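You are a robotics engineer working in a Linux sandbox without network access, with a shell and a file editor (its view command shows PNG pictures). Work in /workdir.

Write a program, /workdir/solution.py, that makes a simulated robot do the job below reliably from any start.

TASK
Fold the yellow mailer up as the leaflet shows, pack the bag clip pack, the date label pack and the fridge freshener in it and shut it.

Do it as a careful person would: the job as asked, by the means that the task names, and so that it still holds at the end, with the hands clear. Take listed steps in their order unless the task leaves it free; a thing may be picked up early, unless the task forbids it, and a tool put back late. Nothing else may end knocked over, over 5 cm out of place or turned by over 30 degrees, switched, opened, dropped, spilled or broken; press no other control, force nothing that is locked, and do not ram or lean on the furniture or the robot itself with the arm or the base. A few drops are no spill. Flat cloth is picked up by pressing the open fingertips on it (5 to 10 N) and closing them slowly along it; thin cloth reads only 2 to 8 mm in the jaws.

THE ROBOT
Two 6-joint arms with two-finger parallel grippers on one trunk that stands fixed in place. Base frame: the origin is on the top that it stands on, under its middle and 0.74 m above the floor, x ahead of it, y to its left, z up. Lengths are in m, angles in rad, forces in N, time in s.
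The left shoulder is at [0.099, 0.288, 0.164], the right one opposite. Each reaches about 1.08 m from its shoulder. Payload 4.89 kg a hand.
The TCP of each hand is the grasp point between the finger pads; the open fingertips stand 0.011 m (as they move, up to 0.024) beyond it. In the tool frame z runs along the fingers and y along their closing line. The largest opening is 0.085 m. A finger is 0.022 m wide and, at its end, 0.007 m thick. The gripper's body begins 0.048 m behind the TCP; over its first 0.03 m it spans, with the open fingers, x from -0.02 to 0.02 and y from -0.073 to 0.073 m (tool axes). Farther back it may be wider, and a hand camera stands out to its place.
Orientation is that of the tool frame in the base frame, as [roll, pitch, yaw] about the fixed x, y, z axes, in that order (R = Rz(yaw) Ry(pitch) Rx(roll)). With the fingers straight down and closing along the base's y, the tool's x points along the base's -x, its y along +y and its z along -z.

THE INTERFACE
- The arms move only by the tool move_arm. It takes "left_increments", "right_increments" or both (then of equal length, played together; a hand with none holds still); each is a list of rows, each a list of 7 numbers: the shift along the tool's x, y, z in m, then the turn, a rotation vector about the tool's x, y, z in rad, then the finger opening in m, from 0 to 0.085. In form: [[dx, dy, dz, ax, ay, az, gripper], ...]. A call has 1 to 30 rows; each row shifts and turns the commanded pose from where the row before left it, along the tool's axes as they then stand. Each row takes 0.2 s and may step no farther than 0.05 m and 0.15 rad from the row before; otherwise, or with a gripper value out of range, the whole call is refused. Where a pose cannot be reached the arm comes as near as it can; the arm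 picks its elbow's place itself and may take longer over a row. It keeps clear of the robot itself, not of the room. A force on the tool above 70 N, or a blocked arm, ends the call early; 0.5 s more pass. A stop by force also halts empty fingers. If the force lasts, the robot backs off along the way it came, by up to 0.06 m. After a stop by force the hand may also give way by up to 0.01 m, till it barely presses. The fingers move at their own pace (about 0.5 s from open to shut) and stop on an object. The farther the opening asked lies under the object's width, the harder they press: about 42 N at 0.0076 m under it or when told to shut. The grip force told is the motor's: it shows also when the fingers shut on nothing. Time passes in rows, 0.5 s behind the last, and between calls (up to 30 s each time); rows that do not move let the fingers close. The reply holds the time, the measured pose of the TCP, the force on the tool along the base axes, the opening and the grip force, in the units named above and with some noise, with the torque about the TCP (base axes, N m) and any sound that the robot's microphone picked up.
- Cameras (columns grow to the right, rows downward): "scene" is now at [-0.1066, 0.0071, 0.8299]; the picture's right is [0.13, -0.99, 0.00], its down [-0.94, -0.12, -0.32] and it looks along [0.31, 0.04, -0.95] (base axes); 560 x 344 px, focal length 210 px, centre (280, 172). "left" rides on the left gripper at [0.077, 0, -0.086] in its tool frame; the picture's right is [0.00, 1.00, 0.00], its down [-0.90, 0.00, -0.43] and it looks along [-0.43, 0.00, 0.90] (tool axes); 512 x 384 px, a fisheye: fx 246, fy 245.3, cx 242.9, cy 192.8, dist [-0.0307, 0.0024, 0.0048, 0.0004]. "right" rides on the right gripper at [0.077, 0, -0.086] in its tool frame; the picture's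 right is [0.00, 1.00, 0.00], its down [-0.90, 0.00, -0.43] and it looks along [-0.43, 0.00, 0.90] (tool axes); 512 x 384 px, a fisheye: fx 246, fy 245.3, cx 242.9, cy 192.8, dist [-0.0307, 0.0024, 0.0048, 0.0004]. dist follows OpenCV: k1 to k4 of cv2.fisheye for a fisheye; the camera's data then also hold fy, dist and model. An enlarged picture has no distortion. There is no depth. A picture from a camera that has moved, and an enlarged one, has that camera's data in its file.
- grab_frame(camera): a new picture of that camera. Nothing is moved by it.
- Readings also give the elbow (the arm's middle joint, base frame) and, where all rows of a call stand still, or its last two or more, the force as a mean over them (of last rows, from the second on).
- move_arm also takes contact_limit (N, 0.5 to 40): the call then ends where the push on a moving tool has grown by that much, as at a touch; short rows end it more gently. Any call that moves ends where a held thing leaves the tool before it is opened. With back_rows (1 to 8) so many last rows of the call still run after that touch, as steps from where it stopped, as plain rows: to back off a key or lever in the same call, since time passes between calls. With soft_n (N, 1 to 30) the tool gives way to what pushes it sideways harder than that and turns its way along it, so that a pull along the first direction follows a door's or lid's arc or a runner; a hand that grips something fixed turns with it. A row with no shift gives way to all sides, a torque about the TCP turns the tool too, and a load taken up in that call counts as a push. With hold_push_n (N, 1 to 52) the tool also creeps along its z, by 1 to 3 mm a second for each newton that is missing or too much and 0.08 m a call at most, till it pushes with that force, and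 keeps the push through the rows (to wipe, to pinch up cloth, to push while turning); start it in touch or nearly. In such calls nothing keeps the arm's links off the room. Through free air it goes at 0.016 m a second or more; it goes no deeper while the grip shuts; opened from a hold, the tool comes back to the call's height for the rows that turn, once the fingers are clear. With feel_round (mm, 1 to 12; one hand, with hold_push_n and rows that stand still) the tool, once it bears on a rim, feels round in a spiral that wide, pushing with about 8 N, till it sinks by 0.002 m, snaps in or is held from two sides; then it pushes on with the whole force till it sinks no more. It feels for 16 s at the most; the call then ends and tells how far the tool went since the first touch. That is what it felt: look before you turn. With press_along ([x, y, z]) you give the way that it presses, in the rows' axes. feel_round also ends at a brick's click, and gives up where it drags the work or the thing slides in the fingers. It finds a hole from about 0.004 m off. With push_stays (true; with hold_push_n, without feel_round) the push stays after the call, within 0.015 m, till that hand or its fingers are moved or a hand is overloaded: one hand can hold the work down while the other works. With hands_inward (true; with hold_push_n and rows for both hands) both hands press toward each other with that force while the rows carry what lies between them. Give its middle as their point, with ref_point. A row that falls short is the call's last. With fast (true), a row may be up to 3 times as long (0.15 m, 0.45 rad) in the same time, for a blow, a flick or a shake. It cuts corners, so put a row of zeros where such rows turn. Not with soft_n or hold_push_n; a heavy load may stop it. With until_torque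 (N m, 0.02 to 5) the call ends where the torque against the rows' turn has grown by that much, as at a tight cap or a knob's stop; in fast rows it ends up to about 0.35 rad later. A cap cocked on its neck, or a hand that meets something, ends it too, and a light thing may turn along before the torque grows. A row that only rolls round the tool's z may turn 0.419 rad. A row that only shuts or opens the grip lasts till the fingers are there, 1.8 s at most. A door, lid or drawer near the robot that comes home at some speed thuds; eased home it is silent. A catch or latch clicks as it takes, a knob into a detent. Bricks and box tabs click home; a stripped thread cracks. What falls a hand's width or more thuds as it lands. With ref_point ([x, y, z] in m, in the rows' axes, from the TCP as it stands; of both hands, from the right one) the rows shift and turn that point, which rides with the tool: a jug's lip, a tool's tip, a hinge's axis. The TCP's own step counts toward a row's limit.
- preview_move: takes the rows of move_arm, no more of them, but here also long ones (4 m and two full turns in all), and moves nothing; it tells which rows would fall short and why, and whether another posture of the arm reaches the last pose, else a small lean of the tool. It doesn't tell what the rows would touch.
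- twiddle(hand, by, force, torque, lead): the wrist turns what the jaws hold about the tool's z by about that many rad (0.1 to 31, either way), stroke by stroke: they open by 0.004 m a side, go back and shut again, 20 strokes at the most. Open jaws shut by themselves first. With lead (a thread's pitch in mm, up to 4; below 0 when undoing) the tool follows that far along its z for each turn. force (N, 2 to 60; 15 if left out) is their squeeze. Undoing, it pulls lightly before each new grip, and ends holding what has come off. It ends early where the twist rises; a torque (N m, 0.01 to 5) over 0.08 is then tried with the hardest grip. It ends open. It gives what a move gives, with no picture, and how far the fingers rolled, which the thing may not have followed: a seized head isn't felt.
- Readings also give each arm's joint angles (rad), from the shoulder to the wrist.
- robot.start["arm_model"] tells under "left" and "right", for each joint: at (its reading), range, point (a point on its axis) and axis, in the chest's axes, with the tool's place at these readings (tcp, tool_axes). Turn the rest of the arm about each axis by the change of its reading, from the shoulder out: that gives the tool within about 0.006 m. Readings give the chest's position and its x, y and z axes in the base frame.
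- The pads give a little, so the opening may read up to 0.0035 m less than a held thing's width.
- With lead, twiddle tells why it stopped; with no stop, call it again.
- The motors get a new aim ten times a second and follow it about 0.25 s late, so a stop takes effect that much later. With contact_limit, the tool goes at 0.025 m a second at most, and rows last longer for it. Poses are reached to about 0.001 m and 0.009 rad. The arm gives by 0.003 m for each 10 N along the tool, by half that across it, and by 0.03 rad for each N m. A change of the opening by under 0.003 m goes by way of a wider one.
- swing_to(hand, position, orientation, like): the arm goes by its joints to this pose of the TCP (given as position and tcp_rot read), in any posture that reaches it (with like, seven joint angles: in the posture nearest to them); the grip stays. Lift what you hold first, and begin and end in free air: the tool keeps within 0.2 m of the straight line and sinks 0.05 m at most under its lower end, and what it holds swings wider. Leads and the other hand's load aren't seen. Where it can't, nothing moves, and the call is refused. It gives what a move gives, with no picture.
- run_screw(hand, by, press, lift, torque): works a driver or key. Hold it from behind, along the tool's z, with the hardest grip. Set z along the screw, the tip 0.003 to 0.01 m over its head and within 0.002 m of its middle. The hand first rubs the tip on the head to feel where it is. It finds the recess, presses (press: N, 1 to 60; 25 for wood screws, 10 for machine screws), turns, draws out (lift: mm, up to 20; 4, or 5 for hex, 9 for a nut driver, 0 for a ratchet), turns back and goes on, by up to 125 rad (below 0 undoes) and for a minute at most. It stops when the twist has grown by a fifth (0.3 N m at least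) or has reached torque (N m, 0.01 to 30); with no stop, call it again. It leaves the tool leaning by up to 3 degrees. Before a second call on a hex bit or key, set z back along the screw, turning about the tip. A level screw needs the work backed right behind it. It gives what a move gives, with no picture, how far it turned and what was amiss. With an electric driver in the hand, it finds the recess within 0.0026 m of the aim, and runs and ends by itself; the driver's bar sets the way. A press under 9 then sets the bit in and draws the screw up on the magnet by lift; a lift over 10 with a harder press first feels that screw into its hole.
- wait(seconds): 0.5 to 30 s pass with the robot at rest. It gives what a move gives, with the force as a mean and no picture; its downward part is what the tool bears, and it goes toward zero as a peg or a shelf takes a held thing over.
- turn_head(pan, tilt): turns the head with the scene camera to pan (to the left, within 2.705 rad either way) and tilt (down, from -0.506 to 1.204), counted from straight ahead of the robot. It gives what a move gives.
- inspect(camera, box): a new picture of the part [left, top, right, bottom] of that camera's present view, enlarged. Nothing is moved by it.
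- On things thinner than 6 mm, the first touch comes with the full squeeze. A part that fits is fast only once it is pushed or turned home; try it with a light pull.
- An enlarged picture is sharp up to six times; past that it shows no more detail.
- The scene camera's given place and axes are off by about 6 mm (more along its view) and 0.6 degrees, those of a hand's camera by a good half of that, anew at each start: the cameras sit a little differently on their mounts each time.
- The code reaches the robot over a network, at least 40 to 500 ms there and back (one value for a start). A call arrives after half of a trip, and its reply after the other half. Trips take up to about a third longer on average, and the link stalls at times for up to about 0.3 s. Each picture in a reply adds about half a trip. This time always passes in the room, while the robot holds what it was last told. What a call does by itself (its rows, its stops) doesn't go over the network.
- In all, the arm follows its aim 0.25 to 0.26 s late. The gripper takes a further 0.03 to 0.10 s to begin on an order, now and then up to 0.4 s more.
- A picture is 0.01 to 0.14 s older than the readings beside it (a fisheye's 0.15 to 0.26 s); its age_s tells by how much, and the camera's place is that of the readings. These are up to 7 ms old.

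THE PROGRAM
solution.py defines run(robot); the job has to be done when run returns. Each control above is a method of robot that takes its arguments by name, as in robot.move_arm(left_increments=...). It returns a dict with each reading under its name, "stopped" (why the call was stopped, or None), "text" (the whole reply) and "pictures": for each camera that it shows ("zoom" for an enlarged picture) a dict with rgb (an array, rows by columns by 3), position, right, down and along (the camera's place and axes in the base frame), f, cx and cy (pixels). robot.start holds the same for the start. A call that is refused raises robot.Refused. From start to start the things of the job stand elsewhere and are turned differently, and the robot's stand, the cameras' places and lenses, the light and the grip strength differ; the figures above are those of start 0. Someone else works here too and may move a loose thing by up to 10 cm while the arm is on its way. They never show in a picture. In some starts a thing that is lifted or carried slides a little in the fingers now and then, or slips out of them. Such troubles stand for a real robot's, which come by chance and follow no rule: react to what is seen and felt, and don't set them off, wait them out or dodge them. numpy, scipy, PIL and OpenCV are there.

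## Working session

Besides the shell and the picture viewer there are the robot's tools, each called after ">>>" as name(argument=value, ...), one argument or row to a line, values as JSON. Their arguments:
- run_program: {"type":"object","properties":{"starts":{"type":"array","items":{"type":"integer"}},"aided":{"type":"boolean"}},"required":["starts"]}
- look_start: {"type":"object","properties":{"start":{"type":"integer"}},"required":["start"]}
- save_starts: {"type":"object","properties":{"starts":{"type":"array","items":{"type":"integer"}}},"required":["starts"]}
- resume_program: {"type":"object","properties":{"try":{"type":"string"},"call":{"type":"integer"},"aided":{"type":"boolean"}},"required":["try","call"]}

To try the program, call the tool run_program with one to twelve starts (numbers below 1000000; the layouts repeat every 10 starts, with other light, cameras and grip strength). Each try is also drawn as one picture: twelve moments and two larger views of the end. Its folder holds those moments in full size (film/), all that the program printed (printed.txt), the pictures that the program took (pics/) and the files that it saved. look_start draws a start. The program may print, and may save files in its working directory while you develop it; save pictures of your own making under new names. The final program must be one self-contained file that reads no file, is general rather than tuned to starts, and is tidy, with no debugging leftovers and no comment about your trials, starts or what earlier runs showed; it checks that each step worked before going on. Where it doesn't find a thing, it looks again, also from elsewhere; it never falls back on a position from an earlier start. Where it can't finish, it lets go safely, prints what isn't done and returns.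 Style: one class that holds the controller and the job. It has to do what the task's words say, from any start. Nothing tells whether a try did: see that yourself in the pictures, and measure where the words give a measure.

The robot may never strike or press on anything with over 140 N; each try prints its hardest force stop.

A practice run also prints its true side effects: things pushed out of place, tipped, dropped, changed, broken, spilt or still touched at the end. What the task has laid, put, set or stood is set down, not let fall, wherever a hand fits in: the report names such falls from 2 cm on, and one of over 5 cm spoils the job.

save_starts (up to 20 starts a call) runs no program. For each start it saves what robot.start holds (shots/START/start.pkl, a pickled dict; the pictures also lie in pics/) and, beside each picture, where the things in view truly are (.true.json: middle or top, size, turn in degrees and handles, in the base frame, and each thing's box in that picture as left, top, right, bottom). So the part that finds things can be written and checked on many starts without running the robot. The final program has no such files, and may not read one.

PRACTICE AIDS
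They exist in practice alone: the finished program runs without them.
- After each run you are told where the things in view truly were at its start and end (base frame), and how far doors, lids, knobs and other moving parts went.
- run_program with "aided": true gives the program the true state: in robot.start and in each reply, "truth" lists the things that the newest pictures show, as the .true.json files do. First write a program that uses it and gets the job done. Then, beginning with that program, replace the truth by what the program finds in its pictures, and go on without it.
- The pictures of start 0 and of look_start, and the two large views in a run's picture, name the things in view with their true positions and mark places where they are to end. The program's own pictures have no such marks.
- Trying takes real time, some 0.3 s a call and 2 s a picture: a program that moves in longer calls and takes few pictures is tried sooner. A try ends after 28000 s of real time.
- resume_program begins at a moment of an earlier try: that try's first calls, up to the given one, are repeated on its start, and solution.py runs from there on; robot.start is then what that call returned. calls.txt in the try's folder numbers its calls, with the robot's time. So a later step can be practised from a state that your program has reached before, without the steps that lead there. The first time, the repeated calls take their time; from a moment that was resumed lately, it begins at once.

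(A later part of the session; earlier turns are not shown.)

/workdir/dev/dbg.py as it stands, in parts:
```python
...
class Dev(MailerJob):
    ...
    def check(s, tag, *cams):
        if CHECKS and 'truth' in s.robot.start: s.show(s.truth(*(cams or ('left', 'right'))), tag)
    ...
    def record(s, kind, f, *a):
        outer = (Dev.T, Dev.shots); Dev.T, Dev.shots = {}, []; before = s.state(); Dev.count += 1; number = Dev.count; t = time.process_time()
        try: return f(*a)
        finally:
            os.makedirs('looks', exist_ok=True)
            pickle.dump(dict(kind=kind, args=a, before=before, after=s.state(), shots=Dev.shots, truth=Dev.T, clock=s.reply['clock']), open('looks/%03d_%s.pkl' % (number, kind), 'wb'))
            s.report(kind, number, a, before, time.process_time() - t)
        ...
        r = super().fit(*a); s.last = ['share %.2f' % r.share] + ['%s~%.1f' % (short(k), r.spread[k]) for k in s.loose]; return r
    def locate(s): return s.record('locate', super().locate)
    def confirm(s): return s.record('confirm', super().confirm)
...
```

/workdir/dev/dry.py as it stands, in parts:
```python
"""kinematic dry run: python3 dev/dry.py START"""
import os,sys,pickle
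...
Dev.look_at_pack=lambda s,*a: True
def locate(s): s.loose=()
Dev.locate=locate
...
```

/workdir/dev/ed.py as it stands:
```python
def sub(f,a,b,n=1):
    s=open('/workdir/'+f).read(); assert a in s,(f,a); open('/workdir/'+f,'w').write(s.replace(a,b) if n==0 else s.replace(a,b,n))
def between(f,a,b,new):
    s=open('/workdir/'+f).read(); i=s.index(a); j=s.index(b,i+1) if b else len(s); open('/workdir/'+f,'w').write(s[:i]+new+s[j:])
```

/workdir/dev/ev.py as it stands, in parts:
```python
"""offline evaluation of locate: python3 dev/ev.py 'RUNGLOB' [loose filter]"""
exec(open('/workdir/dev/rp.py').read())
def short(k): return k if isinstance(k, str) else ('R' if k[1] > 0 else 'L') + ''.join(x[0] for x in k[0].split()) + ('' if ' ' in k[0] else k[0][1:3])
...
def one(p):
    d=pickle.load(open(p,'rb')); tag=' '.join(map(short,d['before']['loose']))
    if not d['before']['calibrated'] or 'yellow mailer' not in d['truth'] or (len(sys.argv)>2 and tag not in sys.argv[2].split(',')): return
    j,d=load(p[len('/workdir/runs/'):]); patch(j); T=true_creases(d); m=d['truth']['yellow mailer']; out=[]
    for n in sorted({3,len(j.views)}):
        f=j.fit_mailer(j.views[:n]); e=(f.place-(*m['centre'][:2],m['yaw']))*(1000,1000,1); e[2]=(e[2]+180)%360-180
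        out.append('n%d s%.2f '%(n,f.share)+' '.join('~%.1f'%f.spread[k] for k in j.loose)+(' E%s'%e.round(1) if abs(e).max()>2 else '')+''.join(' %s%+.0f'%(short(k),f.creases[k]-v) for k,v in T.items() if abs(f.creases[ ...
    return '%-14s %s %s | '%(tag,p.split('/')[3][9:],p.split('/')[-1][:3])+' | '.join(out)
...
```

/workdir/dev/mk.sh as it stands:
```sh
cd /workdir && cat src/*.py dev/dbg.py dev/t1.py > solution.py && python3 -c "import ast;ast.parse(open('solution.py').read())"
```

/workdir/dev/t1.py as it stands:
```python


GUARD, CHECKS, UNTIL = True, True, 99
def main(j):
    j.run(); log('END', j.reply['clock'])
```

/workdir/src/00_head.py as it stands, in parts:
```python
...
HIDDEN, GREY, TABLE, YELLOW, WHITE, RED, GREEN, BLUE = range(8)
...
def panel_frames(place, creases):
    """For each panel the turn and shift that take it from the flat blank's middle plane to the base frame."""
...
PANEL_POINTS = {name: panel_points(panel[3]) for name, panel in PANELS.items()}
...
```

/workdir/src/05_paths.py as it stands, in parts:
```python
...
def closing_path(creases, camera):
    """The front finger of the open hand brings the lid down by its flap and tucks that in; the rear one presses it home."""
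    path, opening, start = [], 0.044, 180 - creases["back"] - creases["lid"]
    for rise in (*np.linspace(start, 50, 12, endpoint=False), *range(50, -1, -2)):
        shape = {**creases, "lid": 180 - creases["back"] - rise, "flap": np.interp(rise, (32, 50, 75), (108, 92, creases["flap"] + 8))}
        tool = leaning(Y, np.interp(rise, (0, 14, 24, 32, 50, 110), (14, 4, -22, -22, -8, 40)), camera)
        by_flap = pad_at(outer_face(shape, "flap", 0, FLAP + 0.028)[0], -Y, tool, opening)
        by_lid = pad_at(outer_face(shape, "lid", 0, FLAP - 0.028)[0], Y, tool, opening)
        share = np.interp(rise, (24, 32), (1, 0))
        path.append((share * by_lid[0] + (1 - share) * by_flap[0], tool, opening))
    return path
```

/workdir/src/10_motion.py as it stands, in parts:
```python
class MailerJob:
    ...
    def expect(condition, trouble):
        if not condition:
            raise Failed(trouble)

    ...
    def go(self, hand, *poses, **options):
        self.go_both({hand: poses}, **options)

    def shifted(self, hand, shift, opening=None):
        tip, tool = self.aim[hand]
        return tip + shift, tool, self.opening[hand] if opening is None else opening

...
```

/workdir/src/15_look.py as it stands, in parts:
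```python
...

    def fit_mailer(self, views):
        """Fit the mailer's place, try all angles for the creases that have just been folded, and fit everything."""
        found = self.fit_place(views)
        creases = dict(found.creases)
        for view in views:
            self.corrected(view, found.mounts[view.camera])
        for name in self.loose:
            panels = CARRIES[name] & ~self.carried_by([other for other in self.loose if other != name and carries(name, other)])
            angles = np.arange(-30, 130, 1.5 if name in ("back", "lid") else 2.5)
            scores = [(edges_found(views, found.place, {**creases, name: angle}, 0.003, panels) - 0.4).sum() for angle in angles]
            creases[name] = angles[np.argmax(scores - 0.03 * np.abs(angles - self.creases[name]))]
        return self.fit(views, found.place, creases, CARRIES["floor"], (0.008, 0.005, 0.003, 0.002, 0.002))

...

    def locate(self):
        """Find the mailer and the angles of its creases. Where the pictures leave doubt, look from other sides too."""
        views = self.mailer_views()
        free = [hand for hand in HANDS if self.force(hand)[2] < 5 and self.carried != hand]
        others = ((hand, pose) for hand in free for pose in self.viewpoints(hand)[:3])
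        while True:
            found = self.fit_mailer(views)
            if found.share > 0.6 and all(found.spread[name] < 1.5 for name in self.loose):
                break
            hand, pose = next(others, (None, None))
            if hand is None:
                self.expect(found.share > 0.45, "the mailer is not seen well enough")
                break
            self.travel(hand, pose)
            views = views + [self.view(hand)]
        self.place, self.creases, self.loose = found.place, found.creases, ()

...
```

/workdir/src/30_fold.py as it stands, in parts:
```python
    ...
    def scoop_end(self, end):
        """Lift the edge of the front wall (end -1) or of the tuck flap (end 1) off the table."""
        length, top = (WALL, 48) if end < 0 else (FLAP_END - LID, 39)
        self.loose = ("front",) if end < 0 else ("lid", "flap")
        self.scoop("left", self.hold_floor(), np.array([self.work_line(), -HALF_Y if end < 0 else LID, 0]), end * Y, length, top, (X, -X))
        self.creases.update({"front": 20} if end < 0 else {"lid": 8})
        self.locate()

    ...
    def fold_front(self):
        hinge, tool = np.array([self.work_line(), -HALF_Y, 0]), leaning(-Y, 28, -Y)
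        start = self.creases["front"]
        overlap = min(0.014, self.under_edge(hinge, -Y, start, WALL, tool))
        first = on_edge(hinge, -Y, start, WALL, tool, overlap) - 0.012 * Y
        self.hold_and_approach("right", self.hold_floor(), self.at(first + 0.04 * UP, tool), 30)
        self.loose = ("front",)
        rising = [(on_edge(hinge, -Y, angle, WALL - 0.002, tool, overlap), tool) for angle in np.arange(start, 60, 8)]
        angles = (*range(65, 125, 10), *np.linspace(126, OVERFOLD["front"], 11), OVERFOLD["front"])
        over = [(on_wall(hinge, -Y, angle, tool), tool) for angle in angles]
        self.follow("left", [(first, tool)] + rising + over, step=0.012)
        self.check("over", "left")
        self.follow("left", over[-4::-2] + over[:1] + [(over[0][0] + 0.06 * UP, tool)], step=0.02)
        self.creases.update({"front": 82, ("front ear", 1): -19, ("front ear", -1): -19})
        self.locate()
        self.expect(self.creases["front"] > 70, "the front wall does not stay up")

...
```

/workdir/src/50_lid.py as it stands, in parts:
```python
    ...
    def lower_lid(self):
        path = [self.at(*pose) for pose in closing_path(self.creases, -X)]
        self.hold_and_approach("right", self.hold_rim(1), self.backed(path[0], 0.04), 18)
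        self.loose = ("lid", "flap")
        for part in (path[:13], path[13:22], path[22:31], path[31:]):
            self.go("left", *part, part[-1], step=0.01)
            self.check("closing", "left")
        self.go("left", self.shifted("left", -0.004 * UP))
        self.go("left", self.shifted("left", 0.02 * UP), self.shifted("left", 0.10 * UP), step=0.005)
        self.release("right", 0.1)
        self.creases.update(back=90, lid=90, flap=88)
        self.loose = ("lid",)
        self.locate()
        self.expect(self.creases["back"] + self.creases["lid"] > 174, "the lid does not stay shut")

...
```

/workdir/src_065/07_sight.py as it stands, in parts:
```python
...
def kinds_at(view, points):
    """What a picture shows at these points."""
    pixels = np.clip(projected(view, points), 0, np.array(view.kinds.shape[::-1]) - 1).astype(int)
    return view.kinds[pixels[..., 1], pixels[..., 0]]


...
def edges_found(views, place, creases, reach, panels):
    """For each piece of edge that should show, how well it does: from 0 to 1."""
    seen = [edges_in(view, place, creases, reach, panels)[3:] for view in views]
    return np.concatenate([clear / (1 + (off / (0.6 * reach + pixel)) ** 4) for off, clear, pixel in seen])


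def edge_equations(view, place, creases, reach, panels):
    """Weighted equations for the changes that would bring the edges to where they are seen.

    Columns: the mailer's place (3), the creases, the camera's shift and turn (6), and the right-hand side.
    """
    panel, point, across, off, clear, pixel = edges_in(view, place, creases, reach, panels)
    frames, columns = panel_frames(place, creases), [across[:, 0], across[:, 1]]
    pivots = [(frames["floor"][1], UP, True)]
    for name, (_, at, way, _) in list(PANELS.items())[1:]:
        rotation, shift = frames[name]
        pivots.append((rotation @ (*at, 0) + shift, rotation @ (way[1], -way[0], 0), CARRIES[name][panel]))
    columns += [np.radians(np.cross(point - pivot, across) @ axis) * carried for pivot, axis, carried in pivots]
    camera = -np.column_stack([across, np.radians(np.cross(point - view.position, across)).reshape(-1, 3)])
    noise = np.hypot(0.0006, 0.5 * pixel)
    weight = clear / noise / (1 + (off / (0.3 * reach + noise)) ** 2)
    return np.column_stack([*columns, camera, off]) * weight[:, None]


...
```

View /workdir/pics/a.png

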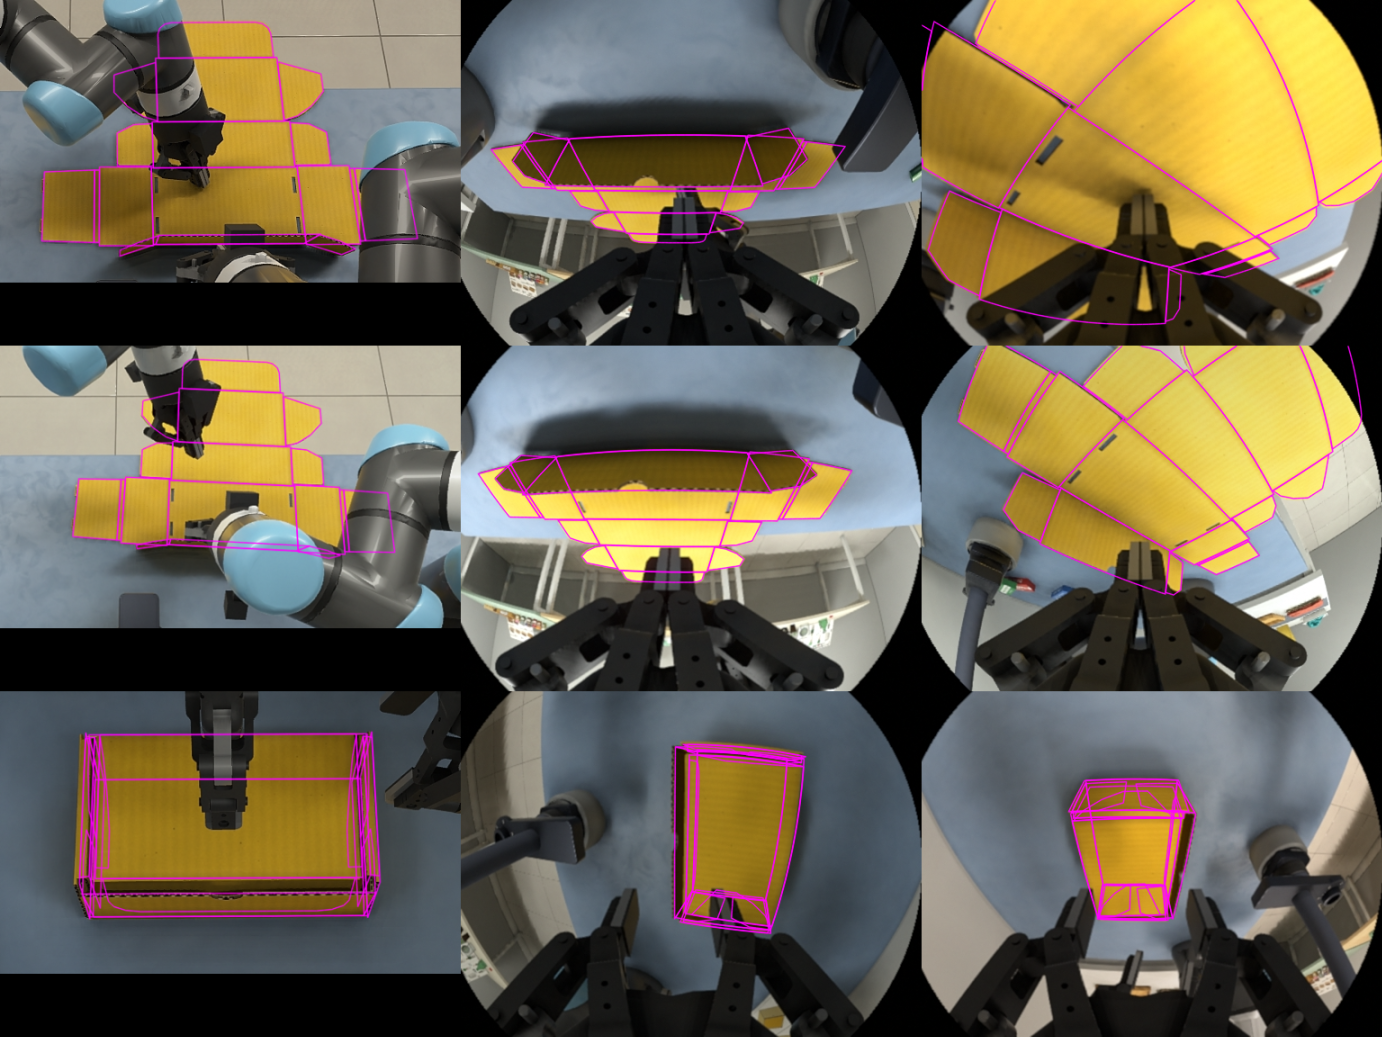

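```bash
cd /workdir && cat > dev/e1.py <<'E'
import sys; sys.path.insert(0,'/workdir/dev')
from ed import *
f='src/07_sight.py'
sub(f,'def edge_equations(','''def table_through(views, place, creases, panels):
    """At how many points well inside these panels the pictures show the table instead."""
    points = np.concatenate([(0.8 * own + 0.2 * own.mean(0)) @ rotation.T + shift for own, (rotation, shift), used
                             in zip(PANEL_POINTS.values(), panel_frames(place, creases).values(), panels) if used])
    return sum((kinds_at(view, points) == TABLE).sum() for view in views)


def edge_equations(''')
f='src/15_look.py'
sub(f,'''            scores = [(edges_found(views, found.place, {**creases, name: angle}, 0.003, panels) - 0.4).sum() for angle in angles]
''','''            scores = [(edges_found(views, found.place, shape, 0.003, panels) - 0.3).sum() - 0.5 * table_through(views, found.place, shape, panels)
                      for shape in ({**creases, name: angle} for angle in angles)]
''')
sub(f,'found.share > 0.6 and all(found.spread[name] < 1.5','found.share > 0.52 and all(found.spread[name] < 2.0')
sub(f,'self.expect(found.share > 0.45, "the mailer is not seen','self.expect(found.share > 0.42, "the mailer is not seen')
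f='src/50_lid.py'
sub(f,'> 174,','> 168,')
E
python3 dev/e1.py; export OMP_NUM_THREADS=1 OPENBLAS_NUM_THREADS=1; time python3 dev/ev.py '06[15]_start*' 'front,lid,Rfe,Lfe,flap,Rwin,Lwin,back lid flap' | sed 's/  */ /g' | awk '{print}' | grep "[+-][0-9]\|~[1-9]"
```

```text
Lfe 11 051 | n3 s0.52 ~0.6 Rwin+4 Lfe-83 | n4 s0.61 ~0.8
Lfe 12 047 | n3 s0.54 ~0.6 Lfe-80 | n4 s0.60 ~0.9
Lfe 14 038 | n3 s0.57 ~0.6 Rtop+4 Lfe-80 Rwin+4 | n4 s0.62 ~0.9 Rtop+4
Lfe 15 041 | n3 s0.71 ~0.5 Lfe-79
Lfe 18 040 | n3 s0.70 ~0.6 Lfe-82
Lfe 19 059 | n3 s0.56 ~1.7 | n4 s0.62 ~1.0 lid-4 flap+4
Lwin 18 055 | n3 s0.76 ~0.4 Rtop+5 Rinn-4
Rfe 10 035 | n3 s0.56 ~0.6 Rfe-83 lid-6 flap+4 | n4 s0.61 ~1.2 lid-6 flap+5
Rfe 11 042 | n3 s0.52 ~0.6 Rfe-81 | n6 s0.61 ~0.7 lid-5
Rfe 12 038 | n3 s0.54 ~0.6 Rfe-81 lid-4 | n4 s0.62 ~0.6 lid-6
Rfe 14 031 | n3 s0.53 ~0.6 Rfe-83 | n4 s0.62 ~0.7 lid-5 flap+5
Rfe 15 034 | n3 s0.77 ~1.1
Rfe 18 033 | n3 s0.80 ~0.5 Rfe-87 lid-5
Rfe 19 050 | n3 s0.53 ~0.6 Rfe-79 lid-4 | n4 s0.60 ~0.8 lid-6 flap+5
Rwin 15 051 | n3 s0.47 ~1.6 Lwin+6 Rwin+12 lid-16 flap+8 | n6 s0.32 ~1.8 Lwin+12 Rwin+94 lid-16
Rwin 15 057 | n3 s0.62 ~0.7 Lwin+6 Rwin+8 flap+15 lid-6
Rwin 15 063 | n3 s0.61 ~0.7 Ltop+4 Lwin+7 Rwin+11 flap+17 lid-4
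back lid flap 10 030 | n3 s0.72 ~0.4 ~0.6 ~1.0 flap+4
back lid flap 11 036 | n3 s0.74 ~0.5 ~0.8 ~0.6 Rbe-4
back lid flap 11 037 | n3 s0.68 ~0.4 ~0.6 ~1.1
back lid flap 12 033 | n3 s0.67 ~0.4 ~0.7 ~1.3
back lid flap 14 025 | n3 s0.73 ~0.5 ~0.8 ~0.7 Rbe-4
back lid flap 14 026 | n3 s0.68 ~0.3 ~0.5 ~0.8 flap+4
back lid flap 15 028 | n3 s0.84 ~0.5 ~0.8 ~0.7 flap+4
back lid flap 18 027 | n3 s0.80 ~0.5 ~0.8 ~0.6 flap+5 Rwin+4
back lid flap 18 028 | n3 s0.67 ~0.3 ~0.5 ~0.5 Rfe-4 front+8
back lid flap 19 045 | n3 s0.65 ~0.4 ~0.6 ~1.1
flap 18 056 | n3 s0.74 ~0.6 Rtop+5 Rinn-4 Lwin-5
front 10 023 | n3 s0.79 ~0.5 front-21 Rfe+7 Lfe+9
front 10 027 | n3 s0.65 ~0.2 Rwin-4 | n4 s0.64 ~0.2 Rwin-4
front 11 034 | n3 s0.63 ~0.7 Rwin-5
front 12 026 | n3 s0.84 ~0.5 front-21 Rfe+9 Lfe+7
front 12 030 | n3 s0.64 ~0.3 Rwin-4
front 14 021 | n3 s0.65 ~0.6 Rwin-4 | n4 s0.64 ~0.4 Rwin-4
front 15 019 | n3 s0.87 ~1.1
front 15 025 | n3 s0.77 ~0.2 Rwin-5
front 17 011 | n3 s0.78 ~0.3 Rwin-5
front 19 028 | n3 s0.80 ~0.9 front-38 Rfe+17 Lfe+17
front 19 042 | n3 s0.64 ~0.5 Rwin-4 | n4 s0.62 ~0.4 Rwin-5
lid 18 057 | n3 s0.77 ~0.4 Rtop+6 lid-7 Rinn-4 Lwin-5
real	1m0.554s
user	1m40.897s
sys	0m3.793s
```

```bash
cd /workdir && cat > dev/e1.py <<'E'
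import sys; sys.path.insert(0,'/workdir/dev')
from ed import *
f='src/15_look.py'
sub(f,'panels) - 0.3).sum()','panels) - 0.42).sum()')
sub(f,'scores - 0.03 * np.abs','scores - trust * np.abs')
sub(f,'''def fit_mailer(self, views):
        """Fit the mailer's place, try all angles for the creases that have just been folded, and fit everything."""''','''def fit_mailer(self, views, trust):
        """Fit the mailer's place, try all angles for the creases that have just been folded, and fit everything.

        trust: how much it counts, for each degree, that a crease ends where folding usually leaves it.
        """''')
sub(f,'def locate(self):','def locate(self, trust=0.07):')
sub(f,'self.fit_mailer(views)','self.fit_mailer(views, trust)')
f='src/60_job.py'
sub(f,'self.locate()','self.locate(trust=0.01)')
f='src/30_fold.py'
sub(f,'''        self.creases.update({"front": 82, ("front ear", 1): -19, ("front ear", -1): -19})
''','')
sub(f,'''        self.loose = ("front",)
        rising''','''        self.loose = ("front",)
        self.creases.update({"front": 82, ("front ear", 1): -19, ("front ear", -1): -19})
        rising''')
f='dev/dbg.py'
sub(f,"def locate(s): return s.record('locate', super().locate)","def locate(s, trust=0.07): return s.record('locate', super().locate, trust)")
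sub('dev/dry.py','def locate(s): s.loose=()','def locate(s,trust=0): s.loose=()')
sub('dev/ev.py','j.fit_mailer(j.views[:n])',"j.fit_mailer(j.views[:n],*(d['args'] or (0.07,)))")
f='src/05_paths.py'
sub(f,'''    for rise in (*np.linspace(start, 50, 12, endpoint=False), *range(50, -1, -2)):''','''    for rise in [*np.arange(start, 52, -5), *[rise for rise in range(50, -1, -2) if rise < start + 6]]:''')
f='src/50_lid.py'
between(f,'        for part in (path[:13]','        self.go("left", self.shifted("left", -0.004','''        self.go("left", *path, path[-1], step=0.01)
        self.check("closing", "left")
''')
E
python3 dev/e1.py; export OMP_NUM_THREADS=1 OPENBLAS_NUM_THREADS=1; time python3 dev/ev.py '06[15]_start*' 'front,Rfe,Lfe,Rbe,Lbe' | sed 's/  */ /g' | awk '{print}' | grep "[+-][0-9][0-9]\|~[1-9]"; sed -i 's/GUARD, CHECKS, UNTIL = True, True, 99/GUARD, CHECKS, UNTIL = False, True, 99/' dev/t1.py; sh dev/mk.sh; G="FAIL\|RETRY" sh dev/dr.sh 5
```

```text
Lbe 19 058 | n3 s0.59 ~0.6 flap+4 | n4 s0.64 ~1.0 flap+5
Lfe 11 051 | n3 s0.52 ~1.6 | n4 s0.61 ~0.8
Lfe 12 047 | n3 s0.55 ~1.4 | n4 s0.60 ~0.9
Lfe 14 038 | n3 s0.57 ~3.5 Rtop+4 Lfe+6 Rwin+4 | n4 s0.62 ~0.9 Rtop+4
Lfe 15 041 | n3 s0.72 ~1.0
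Lfe 18 040 | n3 s0.72 ~1.1
Lfe 19 059 | n3 s0.56 ~1.7 | n4 s0.62 ~1.0 lid-4 flap+4
Rfe 10 035 | n3 s0.57 ~20.0 lid-5 flap+4 | n4 s0.61 ~1.2 lid-6 flap+5
Rfe 11 042 | n3 s0.53 ~13.8 Rfe+14 | n6 s0.61 ~0.7 lid-5
Rfe 12 038 | n3 s0.55 ~1.2 lid-4 | n4 s0.62 ~0.6 lid-6
Rfe 14 031 | n3 s0.54 ~1.9 | n4 s0.62 ~0.7 lid-5 flap+5
Rfe 15 034 | n3 s0.77 ~1.1
Rfe 19 050 | n3 s0.54 ~2.2 lid-5 | n4 s0.60 ~0.8 lid-6 flap+5
front 10 023 | n3 s0.79 ~0.5 front-21 Rfe+7 Lfe+9
front 12 026 | n3 s0.84 ~0.5 front-21 Rfe+9 Lfe+7
front 15 019 | n3 s0.87 ~1.1
front 19 028 | n3 s0.80 ~0.9 front-38 Rfe+17 Lfe+17
front 19 042 | n3 s0.65 ~2.0 front-15 Rwin-4 Lfe+7 | n4 s0.62 ~0.4 Rwin-5
== 5
  tight 615.6 ['send', 'draw_back'] (np.float64(-0.003), 'self', 'right')
  tight 791.8 ['send', 'fold_flap'] (np.float64(0.002), 'other', 'left')
The mailer is folded, packed and shut.
clock 840.6 calls 364 cpu 25.0 [  0.235   0.    -90.   ] {}
real	0m48.675s
user	1m18.853s
sys	0m2.926s
```

```bash
cd /workdir && sed -i 's/found.spread\[name\] < 2.0/found.spread[name] < 1.9/' src/15_look.py && sh dev/mk.sh
```

```text
(no output)
```

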